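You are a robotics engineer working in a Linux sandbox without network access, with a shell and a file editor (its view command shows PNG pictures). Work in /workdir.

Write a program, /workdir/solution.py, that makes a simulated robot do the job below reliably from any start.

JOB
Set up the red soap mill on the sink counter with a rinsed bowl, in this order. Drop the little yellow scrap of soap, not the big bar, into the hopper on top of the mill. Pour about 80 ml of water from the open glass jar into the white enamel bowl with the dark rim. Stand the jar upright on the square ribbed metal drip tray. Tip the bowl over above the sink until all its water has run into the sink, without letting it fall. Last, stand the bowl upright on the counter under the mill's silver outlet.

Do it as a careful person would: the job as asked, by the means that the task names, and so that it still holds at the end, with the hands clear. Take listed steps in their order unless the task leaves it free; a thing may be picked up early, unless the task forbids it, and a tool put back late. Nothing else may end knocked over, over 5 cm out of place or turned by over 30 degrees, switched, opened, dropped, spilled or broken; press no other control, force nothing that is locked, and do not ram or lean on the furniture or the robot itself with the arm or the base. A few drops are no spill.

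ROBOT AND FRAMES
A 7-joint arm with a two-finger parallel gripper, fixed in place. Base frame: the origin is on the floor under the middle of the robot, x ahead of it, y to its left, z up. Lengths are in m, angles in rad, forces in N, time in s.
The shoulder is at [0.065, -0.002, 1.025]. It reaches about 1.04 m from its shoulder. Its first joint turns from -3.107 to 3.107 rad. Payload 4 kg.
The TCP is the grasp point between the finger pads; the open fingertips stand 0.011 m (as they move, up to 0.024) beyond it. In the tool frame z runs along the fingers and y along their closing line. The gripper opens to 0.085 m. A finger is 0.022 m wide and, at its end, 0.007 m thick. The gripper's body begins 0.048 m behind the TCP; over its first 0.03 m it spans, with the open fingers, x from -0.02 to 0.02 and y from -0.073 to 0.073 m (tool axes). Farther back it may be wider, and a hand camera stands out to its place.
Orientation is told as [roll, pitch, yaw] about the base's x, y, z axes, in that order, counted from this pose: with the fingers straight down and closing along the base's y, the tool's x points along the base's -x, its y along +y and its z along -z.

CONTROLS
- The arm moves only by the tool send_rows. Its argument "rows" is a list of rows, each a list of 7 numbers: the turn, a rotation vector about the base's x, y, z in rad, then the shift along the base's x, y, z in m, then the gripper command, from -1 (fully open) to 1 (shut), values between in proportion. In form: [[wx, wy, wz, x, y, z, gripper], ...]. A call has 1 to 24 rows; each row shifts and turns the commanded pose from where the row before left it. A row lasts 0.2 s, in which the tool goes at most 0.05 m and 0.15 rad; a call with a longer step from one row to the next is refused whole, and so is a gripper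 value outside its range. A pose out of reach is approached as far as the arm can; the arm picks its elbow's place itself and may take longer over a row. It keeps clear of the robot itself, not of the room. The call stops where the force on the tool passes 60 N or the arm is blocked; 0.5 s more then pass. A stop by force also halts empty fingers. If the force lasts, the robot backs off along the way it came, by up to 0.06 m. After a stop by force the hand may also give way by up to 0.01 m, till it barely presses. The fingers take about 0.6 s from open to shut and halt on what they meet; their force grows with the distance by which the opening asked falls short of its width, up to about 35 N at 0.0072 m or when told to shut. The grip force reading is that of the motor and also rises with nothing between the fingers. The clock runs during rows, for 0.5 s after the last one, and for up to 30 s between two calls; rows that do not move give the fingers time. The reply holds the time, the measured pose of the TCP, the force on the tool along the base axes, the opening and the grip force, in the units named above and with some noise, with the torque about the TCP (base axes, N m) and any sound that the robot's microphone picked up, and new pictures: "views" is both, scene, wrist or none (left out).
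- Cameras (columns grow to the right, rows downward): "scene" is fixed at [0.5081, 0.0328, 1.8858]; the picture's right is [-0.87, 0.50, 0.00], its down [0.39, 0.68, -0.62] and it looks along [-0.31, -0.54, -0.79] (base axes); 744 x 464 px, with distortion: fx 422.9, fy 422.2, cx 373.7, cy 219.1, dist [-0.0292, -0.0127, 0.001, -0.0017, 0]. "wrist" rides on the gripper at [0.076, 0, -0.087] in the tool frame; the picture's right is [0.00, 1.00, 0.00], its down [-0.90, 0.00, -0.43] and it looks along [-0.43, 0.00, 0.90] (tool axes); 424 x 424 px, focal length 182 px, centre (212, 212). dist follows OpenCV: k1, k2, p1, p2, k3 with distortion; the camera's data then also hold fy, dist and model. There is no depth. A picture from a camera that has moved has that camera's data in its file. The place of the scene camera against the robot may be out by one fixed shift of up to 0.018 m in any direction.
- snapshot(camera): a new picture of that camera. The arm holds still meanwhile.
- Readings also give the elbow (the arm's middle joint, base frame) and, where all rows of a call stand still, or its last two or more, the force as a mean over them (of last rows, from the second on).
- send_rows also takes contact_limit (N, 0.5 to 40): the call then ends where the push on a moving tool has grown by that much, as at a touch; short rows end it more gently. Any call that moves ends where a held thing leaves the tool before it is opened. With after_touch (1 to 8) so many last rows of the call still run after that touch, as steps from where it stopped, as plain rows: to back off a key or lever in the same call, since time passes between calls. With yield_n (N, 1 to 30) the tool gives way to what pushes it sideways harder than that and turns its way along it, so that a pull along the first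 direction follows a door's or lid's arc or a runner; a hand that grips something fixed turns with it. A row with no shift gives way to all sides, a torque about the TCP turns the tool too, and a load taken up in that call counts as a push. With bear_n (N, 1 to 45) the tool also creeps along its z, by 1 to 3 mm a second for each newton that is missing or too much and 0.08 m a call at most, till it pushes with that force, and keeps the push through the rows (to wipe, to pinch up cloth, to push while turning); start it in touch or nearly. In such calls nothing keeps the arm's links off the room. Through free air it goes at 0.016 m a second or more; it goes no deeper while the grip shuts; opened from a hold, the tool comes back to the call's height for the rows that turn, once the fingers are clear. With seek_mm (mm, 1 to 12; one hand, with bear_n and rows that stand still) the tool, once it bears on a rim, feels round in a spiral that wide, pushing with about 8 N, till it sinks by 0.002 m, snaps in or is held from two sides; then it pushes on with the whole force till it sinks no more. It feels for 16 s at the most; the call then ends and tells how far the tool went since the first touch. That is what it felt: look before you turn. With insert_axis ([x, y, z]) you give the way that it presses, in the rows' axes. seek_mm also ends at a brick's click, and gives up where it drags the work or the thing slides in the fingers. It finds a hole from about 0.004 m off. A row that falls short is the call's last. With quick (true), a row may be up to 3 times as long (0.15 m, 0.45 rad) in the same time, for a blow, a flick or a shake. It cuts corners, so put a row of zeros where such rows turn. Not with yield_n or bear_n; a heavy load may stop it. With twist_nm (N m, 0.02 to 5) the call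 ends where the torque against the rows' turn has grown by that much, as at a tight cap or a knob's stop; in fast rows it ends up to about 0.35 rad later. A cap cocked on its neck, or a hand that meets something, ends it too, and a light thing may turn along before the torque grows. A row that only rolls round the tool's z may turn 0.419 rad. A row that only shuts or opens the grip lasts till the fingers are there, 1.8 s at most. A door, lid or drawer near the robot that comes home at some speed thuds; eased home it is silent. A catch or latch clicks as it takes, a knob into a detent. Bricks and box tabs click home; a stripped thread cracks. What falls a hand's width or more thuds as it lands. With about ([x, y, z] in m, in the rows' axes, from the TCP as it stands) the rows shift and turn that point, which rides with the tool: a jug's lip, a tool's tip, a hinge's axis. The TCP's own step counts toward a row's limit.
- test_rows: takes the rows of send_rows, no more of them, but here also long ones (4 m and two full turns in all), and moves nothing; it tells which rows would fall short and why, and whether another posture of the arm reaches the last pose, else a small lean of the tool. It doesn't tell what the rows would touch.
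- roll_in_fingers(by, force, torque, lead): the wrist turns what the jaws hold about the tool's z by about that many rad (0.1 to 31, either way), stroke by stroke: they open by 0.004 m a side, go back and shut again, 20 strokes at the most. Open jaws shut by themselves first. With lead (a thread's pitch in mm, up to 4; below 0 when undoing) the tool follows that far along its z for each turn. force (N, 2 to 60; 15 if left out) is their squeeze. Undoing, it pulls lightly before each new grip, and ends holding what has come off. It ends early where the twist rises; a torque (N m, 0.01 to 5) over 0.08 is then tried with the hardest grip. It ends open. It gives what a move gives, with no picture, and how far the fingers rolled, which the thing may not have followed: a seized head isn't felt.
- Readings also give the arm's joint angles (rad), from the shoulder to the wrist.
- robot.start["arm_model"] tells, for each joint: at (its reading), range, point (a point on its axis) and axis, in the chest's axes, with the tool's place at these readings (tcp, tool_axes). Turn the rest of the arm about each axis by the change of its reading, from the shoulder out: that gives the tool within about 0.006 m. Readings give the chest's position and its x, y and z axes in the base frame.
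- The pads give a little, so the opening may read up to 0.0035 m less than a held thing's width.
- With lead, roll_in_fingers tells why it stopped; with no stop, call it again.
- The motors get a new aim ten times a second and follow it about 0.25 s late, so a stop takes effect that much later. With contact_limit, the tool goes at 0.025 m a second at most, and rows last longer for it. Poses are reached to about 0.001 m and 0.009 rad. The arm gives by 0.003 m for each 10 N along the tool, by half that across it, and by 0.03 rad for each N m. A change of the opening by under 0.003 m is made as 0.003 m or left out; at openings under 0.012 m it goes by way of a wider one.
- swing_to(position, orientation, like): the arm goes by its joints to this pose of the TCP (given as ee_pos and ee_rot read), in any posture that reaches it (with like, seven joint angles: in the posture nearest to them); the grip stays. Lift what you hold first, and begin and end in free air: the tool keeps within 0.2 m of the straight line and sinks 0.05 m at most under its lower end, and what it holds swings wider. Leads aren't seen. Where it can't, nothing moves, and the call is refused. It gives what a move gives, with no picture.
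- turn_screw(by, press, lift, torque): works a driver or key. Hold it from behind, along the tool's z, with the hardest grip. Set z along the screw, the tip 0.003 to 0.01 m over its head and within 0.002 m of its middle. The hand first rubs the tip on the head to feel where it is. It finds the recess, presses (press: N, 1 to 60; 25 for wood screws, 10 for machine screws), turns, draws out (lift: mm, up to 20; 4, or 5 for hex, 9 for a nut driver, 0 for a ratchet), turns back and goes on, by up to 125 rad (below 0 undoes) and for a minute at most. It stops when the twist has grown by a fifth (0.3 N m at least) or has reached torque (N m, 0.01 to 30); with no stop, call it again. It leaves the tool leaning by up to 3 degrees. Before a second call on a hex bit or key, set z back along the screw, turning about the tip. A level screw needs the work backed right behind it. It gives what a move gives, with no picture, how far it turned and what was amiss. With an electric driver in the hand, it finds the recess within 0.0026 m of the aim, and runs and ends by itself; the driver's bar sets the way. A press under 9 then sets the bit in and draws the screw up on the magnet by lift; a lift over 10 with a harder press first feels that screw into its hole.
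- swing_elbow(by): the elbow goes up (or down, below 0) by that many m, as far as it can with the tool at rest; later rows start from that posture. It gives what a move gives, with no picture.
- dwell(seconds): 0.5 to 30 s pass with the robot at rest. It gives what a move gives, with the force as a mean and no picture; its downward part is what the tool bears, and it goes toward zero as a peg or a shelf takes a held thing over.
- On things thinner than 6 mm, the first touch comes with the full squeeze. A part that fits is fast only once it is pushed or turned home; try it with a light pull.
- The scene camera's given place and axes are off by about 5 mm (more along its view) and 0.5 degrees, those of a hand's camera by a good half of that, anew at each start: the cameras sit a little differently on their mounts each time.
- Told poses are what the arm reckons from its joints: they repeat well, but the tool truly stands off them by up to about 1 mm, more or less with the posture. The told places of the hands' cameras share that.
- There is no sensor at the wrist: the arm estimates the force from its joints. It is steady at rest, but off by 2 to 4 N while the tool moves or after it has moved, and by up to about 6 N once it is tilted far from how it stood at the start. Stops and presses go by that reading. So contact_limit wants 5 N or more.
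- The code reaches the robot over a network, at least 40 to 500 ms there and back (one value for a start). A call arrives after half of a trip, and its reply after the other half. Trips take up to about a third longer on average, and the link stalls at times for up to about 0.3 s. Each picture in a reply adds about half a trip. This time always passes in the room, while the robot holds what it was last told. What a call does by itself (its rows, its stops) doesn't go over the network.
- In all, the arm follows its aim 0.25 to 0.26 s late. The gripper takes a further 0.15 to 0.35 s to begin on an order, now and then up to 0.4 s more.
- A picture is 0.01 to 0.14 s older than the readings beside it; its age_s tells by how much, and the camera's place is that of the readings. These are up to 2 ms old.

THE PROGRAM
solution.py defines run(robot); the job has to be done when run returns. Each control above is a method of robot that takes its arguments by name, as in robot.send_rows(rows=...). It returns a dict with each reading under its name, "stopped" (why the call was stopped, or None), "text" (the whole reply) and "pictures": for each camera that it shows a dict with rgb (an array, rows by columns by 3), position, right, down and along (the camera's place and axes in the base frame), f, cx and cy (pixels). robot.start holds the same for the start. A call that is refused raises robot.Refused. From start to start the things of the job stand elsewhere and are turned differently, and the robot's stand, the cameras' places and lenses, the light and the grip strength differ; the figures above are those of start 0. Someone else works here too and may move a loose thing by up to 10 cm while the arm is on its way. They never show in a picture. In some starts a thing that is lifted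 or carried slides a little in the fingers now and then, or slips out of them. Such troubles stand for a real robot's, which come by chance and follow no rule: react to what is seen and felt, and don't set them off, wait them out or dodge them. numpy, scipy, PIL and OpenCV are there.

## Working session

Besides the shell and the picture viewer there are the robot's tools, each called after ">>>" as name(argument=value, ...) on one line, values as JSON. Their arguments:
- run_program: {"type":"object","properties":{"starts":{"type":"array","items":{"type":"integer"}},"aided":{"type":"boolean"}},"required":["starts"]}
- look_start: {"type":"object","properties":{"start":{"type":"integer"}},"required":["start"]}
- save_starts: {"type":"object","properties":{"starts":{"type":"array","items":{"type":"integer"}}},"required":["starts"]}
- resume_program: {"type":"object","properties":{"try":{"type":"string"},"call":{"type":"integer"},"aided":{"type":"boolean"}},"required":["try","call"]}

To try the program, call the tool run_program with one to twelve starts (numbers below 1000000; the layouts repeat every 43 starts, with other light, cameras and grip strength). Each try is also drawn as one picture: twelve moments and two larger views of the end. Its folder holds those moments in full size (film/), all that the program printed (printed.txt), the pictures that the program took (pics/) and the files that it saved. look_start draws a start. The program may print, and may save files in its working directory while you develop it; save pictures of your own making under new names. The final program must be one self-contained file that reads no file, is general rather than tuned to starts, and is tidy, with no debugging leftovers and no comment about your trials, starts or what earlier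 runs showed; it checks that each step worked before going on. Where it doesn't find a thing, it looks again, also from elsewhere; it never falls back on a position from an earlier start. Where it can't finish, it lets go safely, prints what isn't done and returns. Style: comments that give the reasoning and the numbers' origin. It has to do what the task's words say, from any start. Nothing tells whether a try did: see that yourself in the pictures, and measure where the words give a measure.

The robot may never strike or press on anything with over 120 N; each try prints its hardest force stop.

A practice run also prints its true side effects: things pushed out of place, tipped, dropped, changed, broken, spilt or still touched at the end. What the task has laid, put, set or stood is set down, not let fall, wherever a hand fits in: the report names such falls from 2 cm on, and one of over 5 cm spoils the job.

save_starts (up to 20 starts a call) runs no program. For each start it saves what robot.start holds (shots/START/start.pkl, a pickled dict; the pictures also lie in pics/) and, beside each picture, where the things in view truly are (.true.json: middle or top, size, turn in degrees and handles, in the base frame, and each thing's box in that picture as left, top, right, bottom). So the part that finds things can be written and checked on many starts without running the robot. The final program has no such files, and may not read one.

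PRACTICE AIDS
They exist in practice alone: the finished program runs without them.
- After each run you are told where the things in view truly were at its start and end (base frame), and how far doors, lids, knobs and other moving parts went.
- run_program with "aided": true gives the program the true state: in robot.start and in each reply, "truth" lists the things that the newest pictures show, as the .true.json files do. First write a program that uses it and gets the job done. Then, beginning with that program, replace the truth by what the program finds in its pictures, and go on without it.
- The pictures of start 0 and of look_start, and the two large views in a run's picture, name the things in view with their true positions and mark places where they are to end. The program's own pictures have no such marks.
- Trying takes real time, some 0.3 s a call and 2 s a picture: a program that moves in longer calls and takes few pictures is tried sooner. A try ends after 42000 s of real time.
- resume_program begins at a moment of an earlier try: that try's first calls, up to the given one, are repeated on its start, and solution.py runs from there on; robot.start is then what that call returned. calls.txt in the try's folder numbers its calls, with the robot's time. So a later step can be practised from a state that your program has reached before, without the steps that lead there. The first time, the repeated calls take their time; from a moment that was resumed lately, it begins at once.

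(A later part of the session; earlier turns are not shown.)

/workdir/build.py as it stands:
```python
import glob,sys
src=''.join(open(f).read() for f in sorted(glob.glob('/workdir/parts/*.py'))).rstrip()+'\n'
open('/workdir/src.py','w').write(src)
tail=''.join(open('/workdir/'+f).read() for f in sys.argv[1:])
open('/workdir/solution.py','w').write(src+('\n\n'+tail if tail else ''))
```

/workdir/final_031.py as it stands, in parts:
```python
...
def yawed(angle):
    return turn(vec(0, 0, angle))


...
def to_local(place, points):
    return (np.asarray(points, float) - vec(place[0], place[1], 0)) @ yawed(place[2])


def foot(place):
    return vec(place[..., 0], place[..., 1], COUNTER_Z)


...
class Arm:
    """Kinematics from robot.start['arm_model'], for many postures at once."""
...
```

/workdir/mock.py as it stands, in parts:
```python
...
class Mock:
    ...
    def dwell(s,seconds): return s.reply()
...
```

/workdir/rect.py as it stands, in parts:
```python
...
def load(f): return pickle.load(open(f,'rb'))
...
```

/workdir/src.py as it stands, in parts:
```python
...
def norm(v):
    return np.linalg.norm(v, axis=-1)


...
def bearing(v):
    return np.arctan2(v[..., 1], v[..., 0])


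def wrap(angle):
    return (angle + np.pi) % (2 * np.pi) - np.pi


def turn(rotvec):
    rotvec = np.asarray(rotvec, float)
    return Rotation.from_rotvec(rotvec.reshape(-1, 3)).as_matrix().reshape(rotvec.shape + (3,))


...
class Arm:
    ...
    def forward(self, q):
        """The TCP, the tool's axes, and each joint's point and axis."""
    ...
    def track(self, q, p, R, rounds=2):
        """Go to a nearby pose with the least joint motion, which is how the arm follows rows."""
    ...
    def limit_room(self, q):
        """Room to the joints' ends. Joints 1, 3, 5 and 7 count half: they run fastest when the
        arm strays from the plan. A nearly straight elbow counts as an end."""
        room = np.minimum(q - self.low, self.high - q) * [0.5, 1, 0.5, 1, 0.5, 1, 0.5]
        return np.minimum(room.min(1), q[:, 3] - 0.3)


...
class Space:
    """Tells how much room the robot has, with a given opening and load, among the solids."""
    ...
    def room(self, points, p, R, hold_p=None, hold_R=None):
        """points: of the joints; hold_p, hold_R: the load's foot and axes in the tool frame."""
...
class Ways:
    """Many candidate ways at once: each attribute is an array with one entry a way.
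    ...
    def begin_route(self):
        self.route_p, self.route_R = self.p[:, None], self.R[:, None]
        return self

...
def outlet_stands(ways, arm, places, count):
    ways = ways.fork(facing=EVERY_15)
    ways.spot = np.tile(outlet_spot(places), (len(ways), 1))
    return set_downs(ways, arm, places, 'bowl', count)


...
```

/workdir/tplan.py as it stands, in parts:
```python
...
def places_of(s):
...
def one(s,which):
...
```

View /workdir/runs/032_start152/film.png

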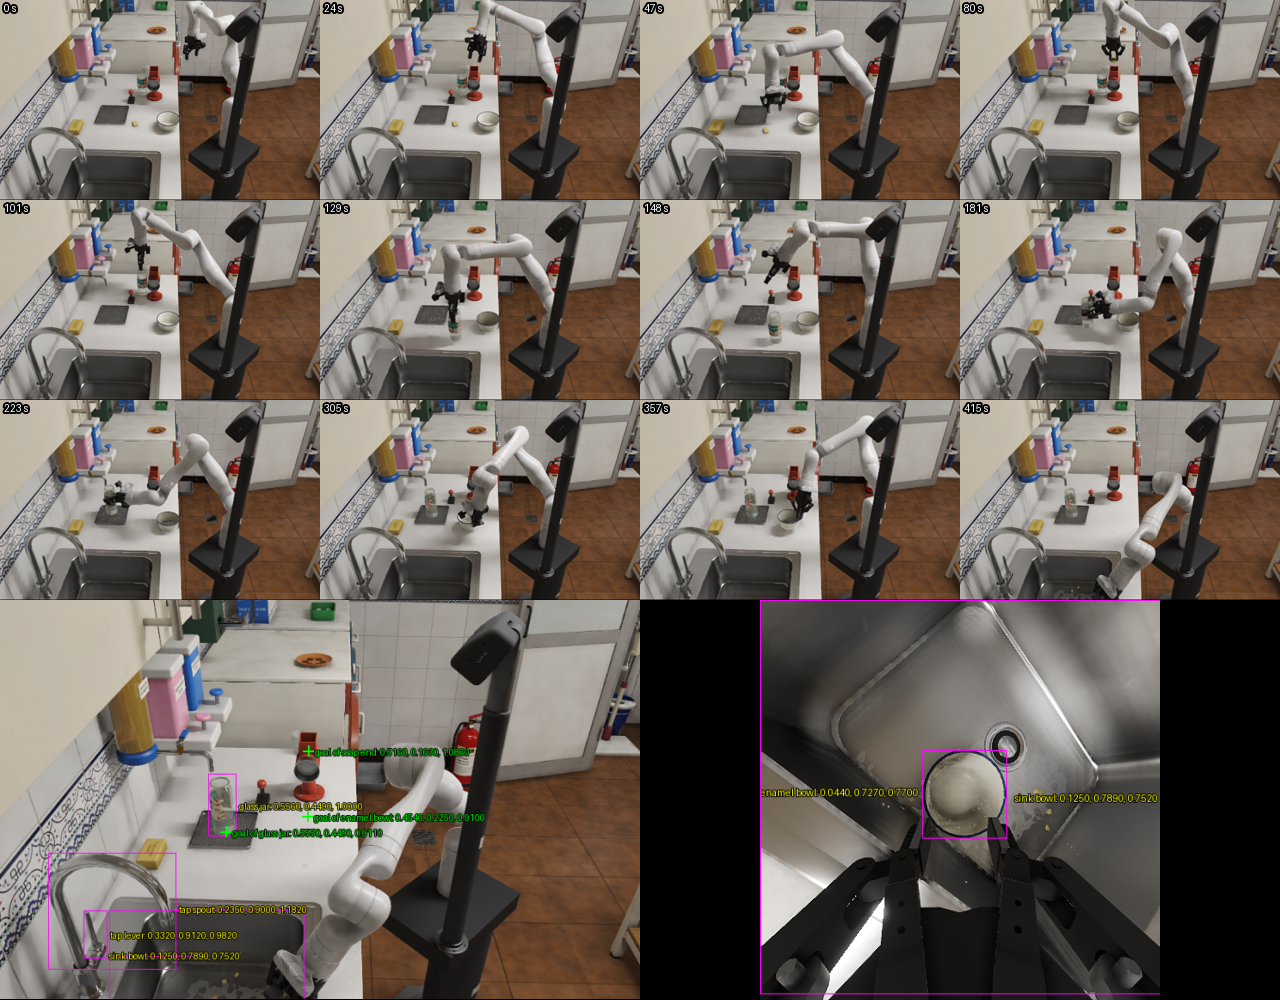

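View /workdir/runs/032_start135/film.png

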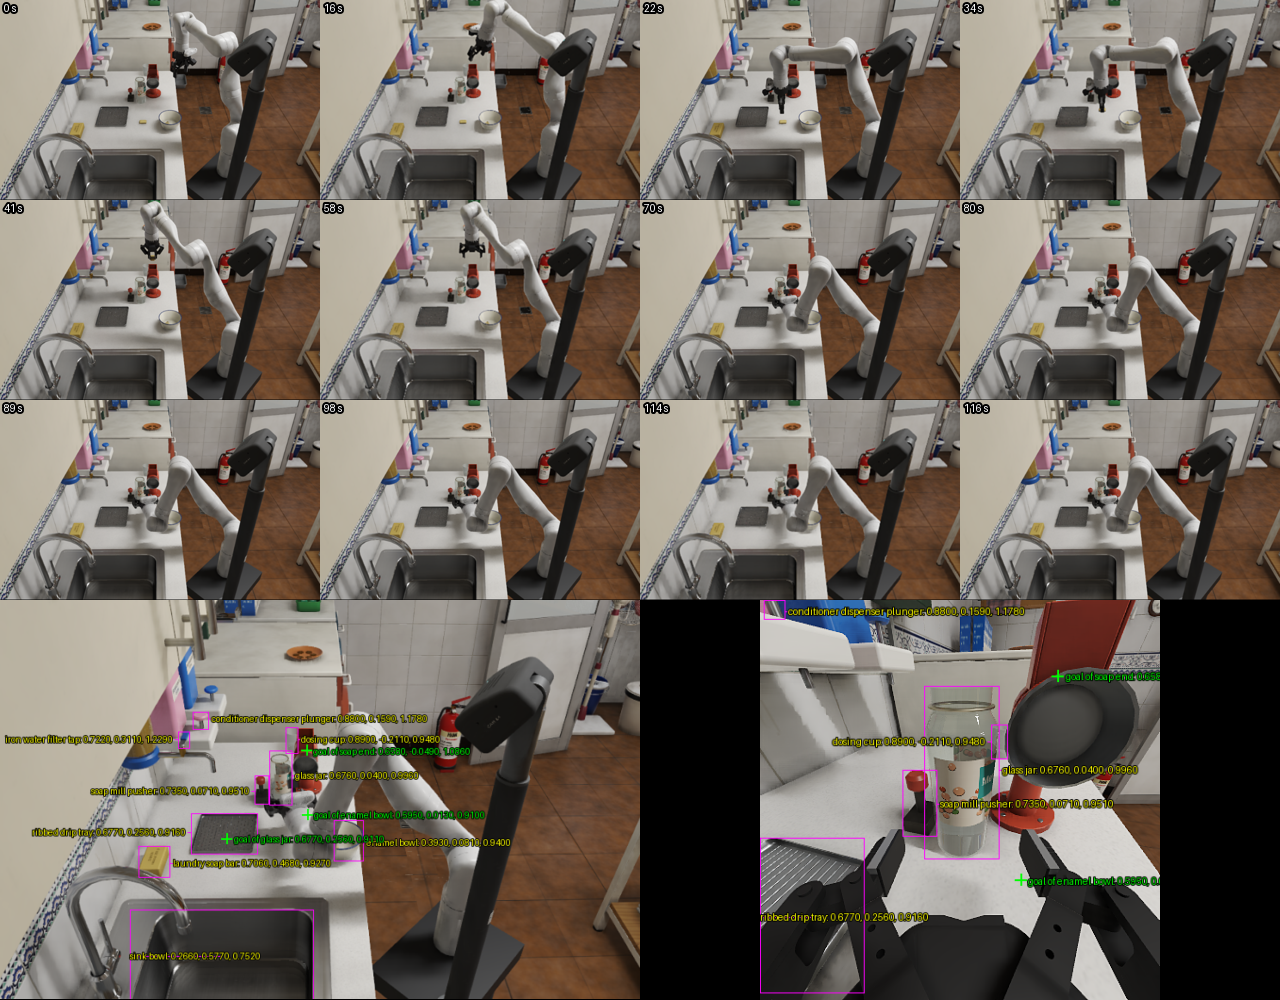

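```bash
cd /workdir && cat mock.py tplan.py dev_log.py dev_truth.py ed.py dev_resume.py
```

```text
"""Kinematic stand-in for the robot: tests the job's logic and planning offline, with perfect eyes."""
import sys,time,pickle,io,contextlib,traceback,numpy as np
import src as S
from tplan import places_of
from scipy.spatial.transform import Rotation as Rot
class Mock:
    class Refused(Exception): pass
    def __init__(s,n,P):
        s.start=pickle.load(open(f'shots/{n}/start.pkl','rb')); s.arm=S.Arm(s.start); s.q=np.array(s.start['joint angles']); s.P=P; s.w=0.085; s.held=None; s.calls=0; s.travel=0; s.minroom=1
    def reply(s):
        p,R,_,_=s.arm.forward(s.q[None]); s.p,s.R=p[0],R[0]; s.calls+=1
        return {'joint angles':s.q.copy(),'ee_pos':s.p,'ee_rot':Rot.from_matrix(s.R@S.TOOL_DOWN).as_euler('xyz'),'width':s.w,'stopped':None,'mean force':[0,0,0]}
    def swing_to(s,position,orientation,like): s.travel+=np.abs(s.q-like).max(); s.q=np.array(like); return s.reply()
    def dwell(s,seconds): return s.reply()
    def send_rows(s,rows,**kw):
        s.reply(); p,R=s.p,s.R; p0=p
        for r in rows:
            assert np.linalg.norm(r[:3])<=0.15 and np.linalg.norm(r[3:6])<=0.05
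            for k in range(3):
                p=p+np.array(r[3:6])/3; R=S.turn(np.array(r[:3])/3)@R; s.q=s.arm.track(s.q[None],p[None],R[None])[0]
            if s.arm.limit_room(s.q[None])[0]<0.02: print('LIMIT',s.q)
        s.reply(); w=(1-rows[-1][6])*0.085/2
        if w==0 and 'soap' in s.P:
            tip=s.p+s.R[:,2]*0.024; near=np.linalg.norm(tip-S.foot(s.P['soap']))<0.028
            if getattr(s,'dragging',False): s.P['soap']=s.P['soap']+(s.p-p0)*[1,1,0]; s.dragging=False
            elif kw.get('contact_limit')==6 and near: s.dragging=True; s.w=w; return {**s.reply(),'stopped':'touch'}
        if s.held and w>s.size:
            if s.held!='soap' or (s.p+s.R@s.hp)[2]<1: s.P[s.held]=(s.p+s.R@s.hp)*[1,1,0]
            s.held=None
        elif not s.held and w<s.w-0.003:
            for n,sizes,h,rr in (('soap',(0.04,0.026),0.02,0.025),('jar',(0.064,),0.11,0.05),('bowl',(0.003,),0.06,0.07)):
                for size in sizes:
                    if n in s.P and w<size<s.w and (n!='soap' or (abs(w-0.002)<0.0005 and (size==0.04)==(abs(s.R[:,1]@S.heading(s.P[n][2]))>0.75))) and np.linalg.norm(S.foot(s.P[n])+h*S.UP-s.p)<rr:
                        s.held,s.size=n,size; s.hp=s.R.T@(S.foot(s.P.pop(n))-s.p)
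        s.w=s.size if s.held else w
        return s.reply()
class Eyes:
    def __init__(s,robot,motion): s.robot,s.places,s.first_looks,s.l=robot,{},[],0.08; s.lies={n:S.FLAT for n in S.THINGS}
    def calibrate_wrist(s,p): s.first_looks.append(1)
    def find_room(s,p): s.places['room']=s.robot.P['room']; s.places['mill']=s.robot.P['mill']
    def look(s,cams,names,*a): s.places.update({n:s.robot.P[n].copy() for n in names if n in s.robot.P})
    def view(s,c): return None
    def note(s,n,p,e): s.places[n]=p
    def in_hand(s,v,name,hp,hR): return (hp,hR) if s.robot.held==name else None
    def water_level(s,v,hp,hR,low,high): return 0.062 if low==0.045 else 0.034
    def soap_in_hopper(s): return True
    def flake_in_bowl(s,*a): return True
S.Eyes=Eyes
def shaken(P,rng):
    """move one loose thing by up to 10 cm to a free place"""
    n=rng.choice(['soap','jar','bowl']); r={'soap':0.024,'jar':0.033,'bowl':0.062}[n]
    for _ in range(200):
        p=P[n]+S.heading(rng.uniform(0,7))*rng.uniform(0.04,0.1); l=S.to_local(P['room'],S.foot(p))
        pts=S.foot(p)+np.arange(0.005,{'soap':0.012,'jar':0.17,'bowl':0.06}[n],0.01)[:,None]*S.UP
        if l[1]>r and l[0]>0.27+r and all(so.distance(pts).min()>r+0.005 for k,v in P.items() if k not in(n,'room') for so in S.thing_solids(k,v)):
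            P[n]=p; return n
def one(n,seed=None):
    P=places_of(n); P.setdefault('soap',S.to_world(P['mill'],[-0.2,-0.1,0])); tag=''
    if seed is not None: tag=shaken(P,np.random.default_rng(seed*100+n))
    m=Mock(n,P); t=time.process_time(); o=io.StringIO()
    with contextlib.redirect_stdout(o):
        try: S.run(m)
        except Exception: print(traceback.format_exc()[-700:])
    return '%2d %s calls %d swing %.0f cpu %.0f | '%(n,tag,m.calls,m.travel,time.process_time()-t)+o.getvalue().strip().replace('\n',' / ')[:900]
def _one(a): return one(*a)
if __name__=='__main__':
    from multiprocessing import Pool
    with Pool(2) as p:
        for o in p.imap(_one,[(n,int(sys.argv[2]) if len(sys.argv)>2 else None) for n in eval(sys.argv[1])]): print(o,flush=True)
import sys,time,pickle,numpy as np
import src as S, lay
np.set_printoptions(precision=2,suppress=True,linewidth=170)
def places_of(s):
    t=lay.truth(s)
    if 'soap end' not in t: t={**lay.truth(s+43 if s+43<60 else s),**t}
    o,F,yaw=lay.frame(t); a=np.radians(yaw)
    pl=lambda p,y:np.array([p[0],p[1],y])
    P=dict(room=pl(o+F@[-0.72,-0.15,0],a),mill=pl(o,a),pusher=pl(o+F@[-0.03,0.14,0],a))
    for k,n in (('soap','soap end'),('jar','glass jar'),('bowl','enamel bowl'),('tray','drip tray')):
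        if n in t: P[k]=pl(lay.P(t[n]),np.radians(t[n]['yaw']))
    if s==28: P['soap']=np.array([0.153,-0.742,np.radians(-98)])
    return P
def one(s,which):
    st=pickle.load(open(f'shots/{s}/start.pkl','rb')); arm=S.Arm(st); P=places_of(s); out='%2d'%s; yaw=P['room'][2]
    D=lambda a:int(round(np.degrees(S.wrap(a-yaw))))
    if 's' in which and 'soap' in P:
        t=time.time()
        try:
            w=S.soap_grips(arm,P); n=len(w); w=w.best(1); out+=' soap n%3d c%.1f p%3d o%d'%(n,w.cost[0],np.degrees(w.pitch[0]),w.opening[0]*1000)
            d=S.soap_drops(S.Ways.one(hold_p=w.hold_p[0],hold_R=w.hold_R[0]),arm,P,w.size[0]).best(1); out+=' drop c%.1f az%3d p%2d'%(d.cost[0],np.degrees(d.azimuth[0]),np.degrees(d.pitch[0]))
        except S.Failed as e:
            out+=' SOAP FAIL '
            try: n,sp,_=S.clearing(arm,P,S.soap_grips,['jar','bowl']); out+=' clear %s %s'%(n,S.to_local(P['mill'],sp)[:2]); P[n]=sp
            except S.Failed: out+=' NO CLEARING'
        out+=' %.0fs |'%(time.time()-t)
    P.pop('soap',None)
    if 'j' in which:
        t=time.time()
        try:
            w=S.jar_ways(arm,P); n=len(w); w=w.best(1); out+=' jar n%3d c%4.1f az%4d h%.2f pour%4d/%+d tray%4d zmax%.2f'%(n,w.cost[0],D(w.azimuth[0]),w.height[0],D(w.toward[0]),w.side[0],D(w.facing[0]),w.route_p[0,3:,2].max())
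        except S.Failed as e:
            out+=' JAR FAIL '
            try: n,sp,_=S.clearing(arm,P,S.jar_ways,['jar','bowl']); out+=' clear %s %s'%(n,S.to_local(P['mill'],sp)[:2]); P[n]=sp
            except S.Failed: out+=' NO CLEARING'
        out+=' %.0fs |'%(time.time()-t)
    P['jar']=P['tray']
    if 'b' in which:
        t=time.time()
        try:
            w=S.bowl_ways(arm,P); n=len(w); w=w.best(1); out+=' bowl n%3d c%4.1f at%4d p%3d tip%4d x%.2f put%4d'%(n,w.cost[0],D(w.at[0]),np.degrees(w.pitch[0]),D(w.toward[0]),w.sink_x[0],D(w.facing[0]))
        except S.Failed as e: out+=' BOWL FAIL '+str(e)
        out+=' %.0fs'%(time.time()-t)
    return out
if __name__=='__main__':
    from multiprocessing import Pool
    ss=eval(sys.argv[2])
    with Pool(2) as p:
        for o in p.starmap(one,[(s,sys.argv[1]) for s in ss]): print(o)
# ---- development only: logging of calls and pictures
import pickle as _pk, time as _time, sys as _sys, traceback as _tb
np.set_printoptions(precision=4, suppress=True, linewidth=170)
class _Tap:
    def __init__(s, robot):
        s.r=robot; s.start=robot.start; s.Refused=robot.Refused; s.last=robot.start; s.n=0; s.k=0; s.job=None; s.log=[]
        _pk.dump(dict(robot.start), open('start.pkl','wb'))
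    def __getattr__(s, name):
        f=getattr(s.r,name)
        def call(**kw):
            s.n+=1; who='>'.join(x.name for x in _tb.extract_stack()[:-1] if x.filename.endswith('solution.py') and x.name not in('run','_run'))
            try: r=f(**kw)
            except s.r.Refused as e: print('  REFUSED',s.n,name,who[-30:],e,np.round(s.last['joint angles'],2),np.round(kw.get('like',0),2)); raise
            if 'ee_pos' in r:
                s.last=r; s.log.append((s.n,name,who,kw,{k:v for k,v in r.items() if k!='pictures'}))
                if r.get('stopped'): print('  STOP',s.n,who,r['stopped'],r['force'])
                if 'sound' in r.get('text','').lower() or 'heard' in r.get('text','').lower(): print('  TEXT',s.n,who,[l for l in r['text'].split('\n') if 'sound' in l.lower() or 'heard' in l.lower()])
            for cam,p in r.get('pictures',{}).items():
                j=s.job; d=dict(p); d.update(cam=cam,who=who,call=s.n,truth=r.get('truth'),reading={k:s.last.get(k) for k in('ee_pos','ee_rot','width','joint angles','t')},
                    places=dict(j.places),mounts=dict(j.eyes.mounts),errors=dict(j.eyes.errors),wanted=list(j.wanted),held=j.held,hold=(j.hold_p,j.hold_R))
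                _pk.dump(d,open('v%03d.pkl'%s.k,'wb')); s.k+=1
            return r
        return call
_run=run; _init=Job.__init__
def _job_init(self,robot):
    robot.job=self; self.places={}; self.held=self.hold_p=self.hold_R=None; _init(self,robot)
Job.__init__=_job_init
def run(robot):
    tap=_Tap(robot); t=_time.process_time()
    try: _run(tap)
    finally:
        _pk.dump(tap.log,open('log.pkl','wb')); print('calls',tap.n,'pictures',tap.k,'t',tap.last['t'],'cpu %.0f'%(_time.process_time()-t))
# ---- development only: compare what the eyes hold with the truth (aided runs)
_NAMES={'soap':'soap end','jar':'glass jar','bowl':'enamel bowl','tray':'drip tray'}
_ml=Job.measure_level
def _measure(self,*a):
    l=_ml(self,*a); print('  level %.1f call %d'%((l or 0)*1000,self.motion.robot.n)); return l
Job.measure_level=_measure
_pt=pouring_tilt
def pouring_tilt(level):
    t=_pt(level); print('  goal %.1f tilt %.1f'%(level*1000,np.degrees(t))); return t
_look=Job.look
def _look2(self,*a):
    b=dict(self.places); r=_look(self,*a)
    if r and len(b)>2:
        print('  change at call',self.motion.robot.n,[(n,'gone' if n not in self.places else 'new' if n not in b else round(1000*norm(self.places[n][:2]-b[n][:2]))) for n in sorted({*b,*self.places}) if n not in b or n not in self.places or norm(self.places[n][:2]-b[n][:2])>MOVED])
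    return r
Job.look=_look2
_ch=Job.check_hold
def _ch2(self):
    b=self.hold_p,self.hold_R; r=_ch(self)
    if b[0] is self.hold_p: print('  unseen in hand',self.held,'call',self.motion.robot.n)
    elif r: print('  slid',self.held,'call',self.motion.robot.n,((self.hold_p-b[0])*1000).round(1),np.degrees(turn_between(b[1],self.hold_R)).round(1))
    return r
Job.check_hold=_ch2
def edit(f,*pairs):
    s=open(f).read()
    for a,b in pairs:
        assert s.count(a)==1,(f,a,s.count(a)); s=s.replace(a,b)
    open(f,'w').write(s)
def between(f,a,b,new):
    s=open(f).read(); assert s.count(a)==1,(f,a,s.count(a)); i=s.index(a); j=s.index(b,i+1) if b else len(s); open(f,'w').write(s[:i]+new+s[j:])
# ---- development only: rebuild the job's state from a logged try, for resume_program
def resumed(robot,d,idx):
    d='/workdir/runs/'+d; st=_pk.load(open(d+'/start.pkl','rb')); v=_pk.load(open(d+'/v%03d.pkl'%idx,'rb'))
    robot.start={**st,**v['reading'],**{k:x for k,x in robot.start.items() if k!='pictures'}}
    job=Job(robot); job.places.update(v['places']); job.held=v['held']; job.hold_p,job.hold_R=v['hold']; job.least_width=0.001
    if job.held: job.motion.grip=float(np.clip(1-2*(HELD_WIDTH[job.held]-0.01)/OPEN,-1,1))
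    job.wanted=v.get('wanted',['bowl','jar','tray','pusher']); job.eyes.first_looks=[0,0,0]; job.eyes.errors.update(v.get('errors',{n:0.003 for n in THINGS}))
    if 'mounts' in v: job.eyes.mounts.update(v['mounts'])
    else:
        W=[(st['pictures']['wrist'],st)]+[(x,x['reading']) for x in (_pk.load(open(d+'/v%03d.pkl'%k,'rb')) for k in (0,1))]
        job.eyes.mounts['wrist']=mount_from([(View(p,[]),SHAPES['pads'],np.array(r['ee_pos']),Rotation.from_euler('xyz',r['ee_rot']).as_matrix()@TOOL_DOWN) for p,r in W],(0.0025,0.003),(6,3,1.5))
    return job
```

```bash
cd /workdir
cat > solution.py <<'EOF'
def run(robot):
    print({k: v for k, v in robot.start.items() if k in ('joint angles', 'ee_pos', 'ee_rot', 'width', 'elbow')})
    r = robot.dwell(seconds=0.5)
    print(r['joint angles'])
EOF
sed -n 95,140p runs/032_start152/calls.txt | tr '\n' ';'
```

```text
95 192.5 s snapshot;96 197.4 s send_rows;97 197.9 s snapshot;98 199.5 s snapshot;99 200.3 s snapshot;100 206.4 s send_rows;101 211.0 s send_rows;102 211.5 s snapshot;103 214.5 s dwell;104 215.0 s snapshot;105 217.1 s send_rows;106 219.5 s send_rows;107 222.1 s send_rows;108 222.7 s snapshot;109 224.1 s snapshot;110 224.8 s snapshot;111 227.3 s send_rows;112 229.9 s send_rows;113 232.0 s send_rows;114 235.0 s send_rows;115 235.5 s snapshot;116 236.2 s snapshot;117 268.7 s send_rows;118 271.8 s swing_to;119 274.8 s swing_to;120 277.8 s swing_to;121 280.8 s swing_to;122 281.4 s snapshot;123 282.2 s snapshot;124 284.8 s send_rows;125 285.3 s snapshot;126 287.9 s send_rows;127 288.4 s snapshot;128 290.8 s send_rows;129 291.3 s snapshot;130 294.1 s send_rows;131 295.5 s send_rows;132 297.1 s send_rows;133 297.6 s snapshot;134 299.9 s send_rows;135 301.7 s send_rows;136 303.1 s send_rows;137 303.6 s snapshot;138 304.7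 s snapshot;139 305.5 s snapshot;140 308.1 s send_rows;
```

>>> resume_program(try="032_start152", call=173, aided=true)

```text
start 152: the program ran to its end; ended at 394 s after 1 calls; force stops 0; side effects: flake bowl is still touched; picture: runs/033_start152/film.png
truly, at the start (base frame, m): soap end middle [0.403, 0.404, 0.916], turned -23.0 degrees; soap mill hopper top [0.516, 0.163, 1.086], turned -45.0 degrees; glass jar middle [0.622, 0.17, 0.996], turned -157.0 degrees; enamel bowl middle [0.264, 0.288, 0.94], turned -16.0 degrees; drip tray top [0.555, 0.449, 0.911], turned -135.0 degrees; sink bowl middle [0.125, 0.789, 0.752], turned -45.0 degrees; mill catch spot top [0.454, 0.225, 0.91], turned -135.0 degrees; soap mill crank middle [0.528, 0.151, 1.045], turned to -0.0 degrees (shut 0.0, open 360.0); dosing cup middle [0.767, -0.018, 0.948], turned -45.0 degrees; dryer tank middle [0.893, -0.231, 1.067], turned -45.0 degrees
truly, at the end (base frame, m): soap mill hopper top [0.516, 0.163, 1.086], turned -45.0 degrees; glass jar middle [0.556, 0.449, 1.0], turned 129.0 degrees; enamel bowl middle [0.035, 0.7, 0.965], turned -64.0 degrees; drip tray top [0.555, 0.449, 0.911], turned -135.0 degrees; sink bowl middle [0.125, 0.789, 0.752], turned -45.0 degrees; mill catch spot top [0.454, 0.225, 0.91], turned -135.0 degrees; tap spout middle [0.235, 0.9, 1.182], turned to 0.0 degrees (shut 0.0, open 60.0); tap lever middle [0.332, 0.912, 0.982], turned to -0.0 degrees (shut 0.0, open 40.0)
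truly, parts that move: soap mill crank turns from 0 (shut) to 360 (open) degrees: -0 at the start, -0 to -0 on the way, 0 at the end; conditioner dispenser plunger slides from 0 (shut) to 22 (open) mm: -0 at the start, -0 to -0 on the way, -0 at the end; top wash counter drawer slides from 0 (shut) to 475 (open) mm: 0 at the start, 0 to 0 on the way, 0 at the end; detergent dispenser plunger slides from 0 (shut) to 22 (open) mm: -0 at the start, -0 to -0 on the way, -0 at the end; iron water filter tap turns from 0 (shut) to 90 (open) degrees: 0 at the start, 0 to 0 on the way, 0 at the end; second wash counter drawer slides from 0 (shut) to 475 (open) mm: 0 at the start, 0 to 0 on the way, 0 at the end; tap lever turns from 0 (shut) to 40 (open) degrees: -0 at the start, -0 to -0 on the way, -0 at the end; tap spout turns from 0 (shut) to 60 (open) degrees: 0 at the start, 0 to 0 on the way, 0 at the end
{'ee_pos': [-0.0216, 0.695, 0.9909], 'ee_rot': [0.309, 0.351, -1.455], 'width': 0.0065, 'joint angles': [1.717, 0.805, -0.3, 0.958, 0.644, 1.187, -0.452], 'elbow': [0.0221, 0.2991, 1.318]}
[1.716, 0.805, -0.302, 0.956, 0.642, 1.187, -0.452]
```

```bash
cd /workdir && cp final_031.py solution.py && export OMP_NUM_THREADS=1 OPENBLAS_NUM_THREADS=1 && python3 build.py && md5sum solution.py && cat > t135.py <<'EOF'
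import pickle,numpy as np,src as S,time
from tplan import places_of
st=pickle.load(open('shots/6/start.pkl','rb')); arm=S.Arm(st); P=places_of(6); P.pop('soap')
print({k:S.to_local(P['mill'],S.foot(v))[:2]*1000 for k,v in P.items()})
def n(f,*a):
    try: return len(f(*a))
    except S.Failed: return 0
for d in [(0,0),(2,0),(-2,0),(0,2),(0,-2),(0,4),(0,-4),(4,0),(3,3),(3,-3)]:
    Q=dict(P); Q['jar']=P['jar']+S.yawed(P['mill'][2])@[d[0]/1000,d[1]/1000,0]
    print(d,n(S.jar_grips,arm,Q),n(S.jar_grips,arm,Q,S.MOVING_GRIPS),n(S.jar_ways,arm,Q))
for d in [(2,0),(-2,0),(0,-2),(0,-4),(-4,0),(-3,-3)]:
    Q=dict(P); Q['pusher']=P['pusher']+S.yawed(P['mill'][2])@[d[0]/1000,d[1]/1000,0]
    print('pusher',d,n(S.jar_grips,arm,Q),n(S.jar_grips,arm,Q,S.MOVING_GRIPS),n(S.jar_ways,arm,Q))
EOF
python3 t135.py
```

```text
ac239d3439ed336ef8f29a767af812d6  solution.py
{'room': array([-720., -150.]), 'mill': array([0., 0.]), 'pusher': array([-30., 140.]), 'jar': array([-50.2 ,  75.66]), 'bowl': array([-279.31,  -95.46]), 'tray': array([-202.23,  229.1 ])}
(0, 0) 0 8 0
(2, 0) 0 0 0
(-2, 0) 0 17 0
(0, 2) 0 8 0
(0, -2) 0 17 0
(0, 4) 0 19 0
(0, -4) 0 17 0
(4, 0) 0 0 0
(3, 3) 0 11 0
(3, -3) 0 9 0
pusher (2, 0) 0 17 0
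pusher (-2, 0) 0 8 0
pusher (0, -2) 0 8 0
pusher (0, -4) 0 0 0
pusher (-4, 0) 0 8 0
pusher (-3, -3) 0 0 0
```

```bash
cd /workdir && md5sum solution.py && export OMP_NUM_THREADS=1 OPENBLAS_NUM_THREADS=1 && cat > t152.py <<'EOF'
import pickle,numpy as np,src as S,time
from tplan import places_of
st=pickle.load(open('shots/23/start.pkl','rb')); arm=S.Arm(st); P=places_of(23); P.pop('soap'); P.pop('bowl'); P['jar']=P['tray']
q=np.array([1.717, 0.805, -0.3, 0.958, 0.644, 1.187, -0.452])
(p,),(R,),pts,_=arm.forward(q[None]); print(p,pts[0,3])
foot=np.array([0.035,0.7,0.935]); hp=R.T@(foot-p); hR=R.T@S.yawed(S.bearing(p-foot))
sp=S.Space(arm,P,0.0065,load='bowl'); allS=sp.solids
print('room',sp.room(pts,p[None],R[None],hp,hR),'limit',arm.limit_room(q[None]))
for s in allS:
    sp.solids=[s]; r=sp.room(pts,p[None],R[None],hp,hR)[0]
    if r<0.034: print(s.name,s.centre,r)
here=S.Ways.one(q=q,p=p,R=R,hold_p=hp,hold_R=hR).begin_route()
for least in (0.003,0,-0.004):
    S.Space.LEAST=least
    try: w=S.outlet_stands(here,arm,P,24); print(least,len(w),w.cost.min())
    except S.Failed as e: print(least,e)
EOF
python3 t152.py
```

```text
ac239d3439ed336ef8f29a767af812d6  solution.py
[-0.02  0.69  0.99] [0.02 0.3  1.32]
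room [-0.] limit [0.66]
mast [-0.06  0.17  1.15] -0.0006881579756736755
0.003 3 3.5577356002709357
0 6 3.5577356002709357
-0.004 7 3.5577356002709357
```

```bash
cd /workdir && export OMP_NUM_THREADS=1 OPENBLAS_NUM_THREADS=1
cat > tdrift.py <<'EOF'
import glob,pickle,numpy as np,src as S
from scipy.spatial.transform import Rotation as Rot
from tplan import places_of
np.set_printoptions(precision=3,suppress=True,linewidth=170)
out=[]; perr={}
for d in sorted(glob.glob('runs/0[12][2569]_*')):
    try: log=pickle.load(open(d+'/log.pkl','rb')); st=pickle.load(open(d+'/start.pkl','rb'))
    except Exception: continue
    if 'arm_model' not in st: continue
    arm=S.Arm(st); prev=st
    for n,name,who,kw,r in log:
        if name=='send_rows' and not r.get('stopped'):
            rows=np.array(kw['rows']); L=np.maximum(S.norm(rows[:,3:6]),0.2*S.norm(rows[:,:3])).sum()
            if L>0.05:
                q=np.array(prev['joint angles']); (p,),(R,),_,_=arm.forward(q[None])
                for w in rows:
                    for k in range(2):
                        p=p+w[3:6]/2; R=S.turn(w[:3]/2)@R; q=arm.track(q[None],p[None],R[None])[0]
                pts=arm.forward(np.array([q,r['joint angles']]))[2]
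                out.append((L,S.norm(pts[0,3]-pts[1,3]),np.abs(q-r['joint angles']).max(),arm.limit_room(q[None])[0],d,n,who))
        prev=r
    V=sorted(glob.glob(d+'/v*.pkl')); n=int(d.split('start')[1])%43; T=places_of(n)
    v=pickle.load(open(V[min(12,len(V)-1)],'rb'))
    for k in('room','mill','pusher','tray','jar','bowl'):
        if k in v['places'] and k in T:
            e=v['places'][k]-T[k]
            if S.norm(e[:2])<0.02: perr.setdefault(k,[]).append([e[0]*1000,e[1]*1000,np.degrees(S.wrap(e[2]*4)/4)])
A=np.array([o[:4] for o in out]); print(len(A))
for lo,hi in((0.05,0.1),(0.1,0.2),(0.2,0.4),(0.4,2)):
    m=(A[:,0]>lo)&(A[:,0]<=hi); print(lo,hi,m.sum(),'elbow mm',np.percentile(A[m,1]*1000,[50,90,99,100]),'q',np.percentile(A[m,2],[50,90,99,100]))
for o in sorted(out,key=lambda o:-o[1])[:8]: print(np.array(o[:4]),o[4:])
for k,e in perr.items(): e=np.array(e); print(k,len(e),'sd',e.std(0),'max',np.abs(e).max(0))
EOF
python3 tdrift.py; grep -n "LEAST\|0\.09" parts/*.py
```

```text
923
0.05 0.1 367 elbow mm [1.263 2.554 3.682 3.864] q [0.007 0.015 0.025 0.036]
0.1 0.2 242 elbow mm [ 1.88   3.743  8.275 36.36 ] q [0.01  0.022 0.058 0.274]
0.2 0.4 314 elbow mm [ 1.673  3.581  6.1   11.333] q [0.011 0.022 0.044 0.052]
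parts/b_model.py:96:              (0, 0.05 + 0.18 * half, tip - 0.092, 0.018),
parts/b_model.py:100:    middle = [(0.081, 0, -0.099, 0.031), (0.07, 0, -0.145, 0.028),      # camera, sensor bar
parts/b_model.py:101:              (0, 0, -0.095, 0.042), (0, 0, -0.13, 0.047), (0, 0, -0.17, 0.048),
parts/b_model.py:154:            box('mast', base, (-0.09, 0.06), (0.11, 0.23), (1.5, 1.65)),
parts/b_model.py:185:        return [rod(name, place, (-0.093, 0, 1.054), (0.055, 0, 1.054), 0.038),     # outlet, drum
parts/b_model.py:213:    LEAST = 0.003       # less is refused: things are placed to about 2 mm, and the balls are roomy
parts/b_model.py:261:                (room > self.LEAST) & (limit > 0.09))
parts/c_plan.py:5:CARRY_WAYS = [(LIFT, 0, 0), (LIFT, 0.09, 0), (LIFT, -0.09, 0), (0.085, 0, 0), (LIFT, 0, 0.08),
parts/c_plan.py:167:    least = np.minimum(room_at(starts) - 0.004, space.LEAST)
parts/c_plan.py:174:        needed = np.minimum(least[i] + 0.003 * step, space.LEAST + 0.003 * (steps[i] - step))
parts/d_steps.py:12:POURING_GRIPS = [(18, 0.09, 0), (18, 0.1, 0), (14, 0.105, 0.2), (22, 0.088, 0.2), (10, 0.115, 0.5)]
parts/d_steps.py:13:MOVING_GRIPS = [(18, 0.09, 0), (26, 0.11, 0), (10, 0.07, 0.3), (10, 0.1, 0.3), (45, 0.135, 0.3),
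parts/d_steps.py:176:    height = np.interp(tilt, POUR_TILTS, [0.2, 0.19, 0.162, 0.128, 0.106, 0.095, 0.095])
parts/d_steps.py:214:    ways = ways.fork(toward=EVERY_20[::2], far=[0, 0.03, 0.06, 0.09, 0.13], veer=[0, -0.3, 0.3, -0.6, 0.6])
parts/e_see.py:171:                   + level_edges([(-SINK_HALF, 0.091), (SINK_HALF, 0.091), (SINK_HALF, 0.5995),
parts/h_job.py:193:                self.shift_view(0.09)
parts/h_job.py:325:                self.first_level = self.level = self.measure_level(0.045, 0.092)Traceback (most recent call last):
  File "/workdir/tdrift.py", line 30, in <module>
    m=(A[:,0]>lo)&(A[:,0]<=hi); print(lo,hi,m.sum(),'elbow mm',np.percentile(A[m,1]*1000,[50,90,99,100]),'q',np.percentile(A[m,2],[50,90,99,100]))
                                                               ~~~~~~~~~~~~~^^^^^^^^^^^^^^^^^^^^^^^^^^^^
    return _quantile_unchecked(
        a, q, axis, out, overwrite_input, method, keepdims, weights)
    return _ureduce(a,
                    func=_quantile_ureduce_func,
    ...<5 lines>...
                    overwrite_input=overwrite_input,
                    method=method)
    r = func(a, **kwargs)
    result = _quantile(arr,
                       quantiles=q,
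    ...<2 lines>...
                       out=out,
                       weights=wgt)
    slices_having_nans = np.isnan(arr[-1, ...])
                                  ~~~^^^^^^^^^
IndexError: index -1 is out of bounds for axis 0 with size 0
```

```bash
cd /workdir && export OMP_NUM_THREADS=1 OPENBLAS_NUM_THREADS=1 && sed -i 's/(0.2,0.4),(0.4,2)/(0.2,2)/; s/(0.1,0.2),(0.2,2))/(0.1,0.2),(0.2,2))/' tdrift.py && python3 tdrift.py 2>&1 | tail -22
```

```text
923
0.05 0.1 367 elbow mm [1.263 2.554 3.682 3.864] q [0.007 0.015 0.025 0.036]
0.1 0.2 242 elbow mm [ 1.88   3.743  8.275 36.36 ] q [0.01  0.022 0.058 0.274]
0.2 2 314 elbow mm [ 1.673  3.581  6.1   11.333] q [0.011 0.022 0.044 0.052]
[0.141 0.036 0.274 0.236] ('runs/022_start131', 69, 'stand_jar>set_down>carry>follow>go>glide>through>send')
[0.197 0.027 0.072 0.643] ('runs/026_start22', 195, 'stand_jar>set_down>carry>follow>go>glide>through>_send2>send')
[0.231 0.011 0.027 0.276] ('runs/022_start134', 60, 'pour>pour_once>go>glide>through>send')
[0.273 0.011 0.052 0.835] ('runs/026_start20', 25, 'recover>put_aside>set_down>carry>follow>go>glide>through>_send2>send')
[0.249 0.01  0.044 1.087] ('runs/022_start128', 100, 'tip_bowl>go>glide>through>send')
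[0.19  0.009 0.055 0.686] ('runs/022_start136', 77, 'stand_jar>set_down>carry>follow>go>glide>through>send')
[0.105 0.007 0.041 0.728] ('runs/022_start173', 78, 'stand_jar>set_down>carry>follow>go>glide>through>send')
[0.248 0.006 0.041 0.772] ('runs/016_start117', 112, 'tip_bowl>go>glide>through>send')
room 47 sd [1.799 1.753 0.185] max [4.349 5.574 0.59 ]
mill 47 sd [0.871 1.038 0.185] max [2.143 2.146 0.59 ]
pusher 47 sd [1.281 1.529 1.555] max [3.806 4.093 6.83 ]
tray 47 sd [1.785 1.781 0.896] max [6.226 5.182 3.589]
jar 45 sd [ 0.957  1.084 22.121] max [ 2.48   2.741 43.886]
bowl 46 sd [ 1.314  1.33  23.439] max [ 3.741  3.605 44.474]
```

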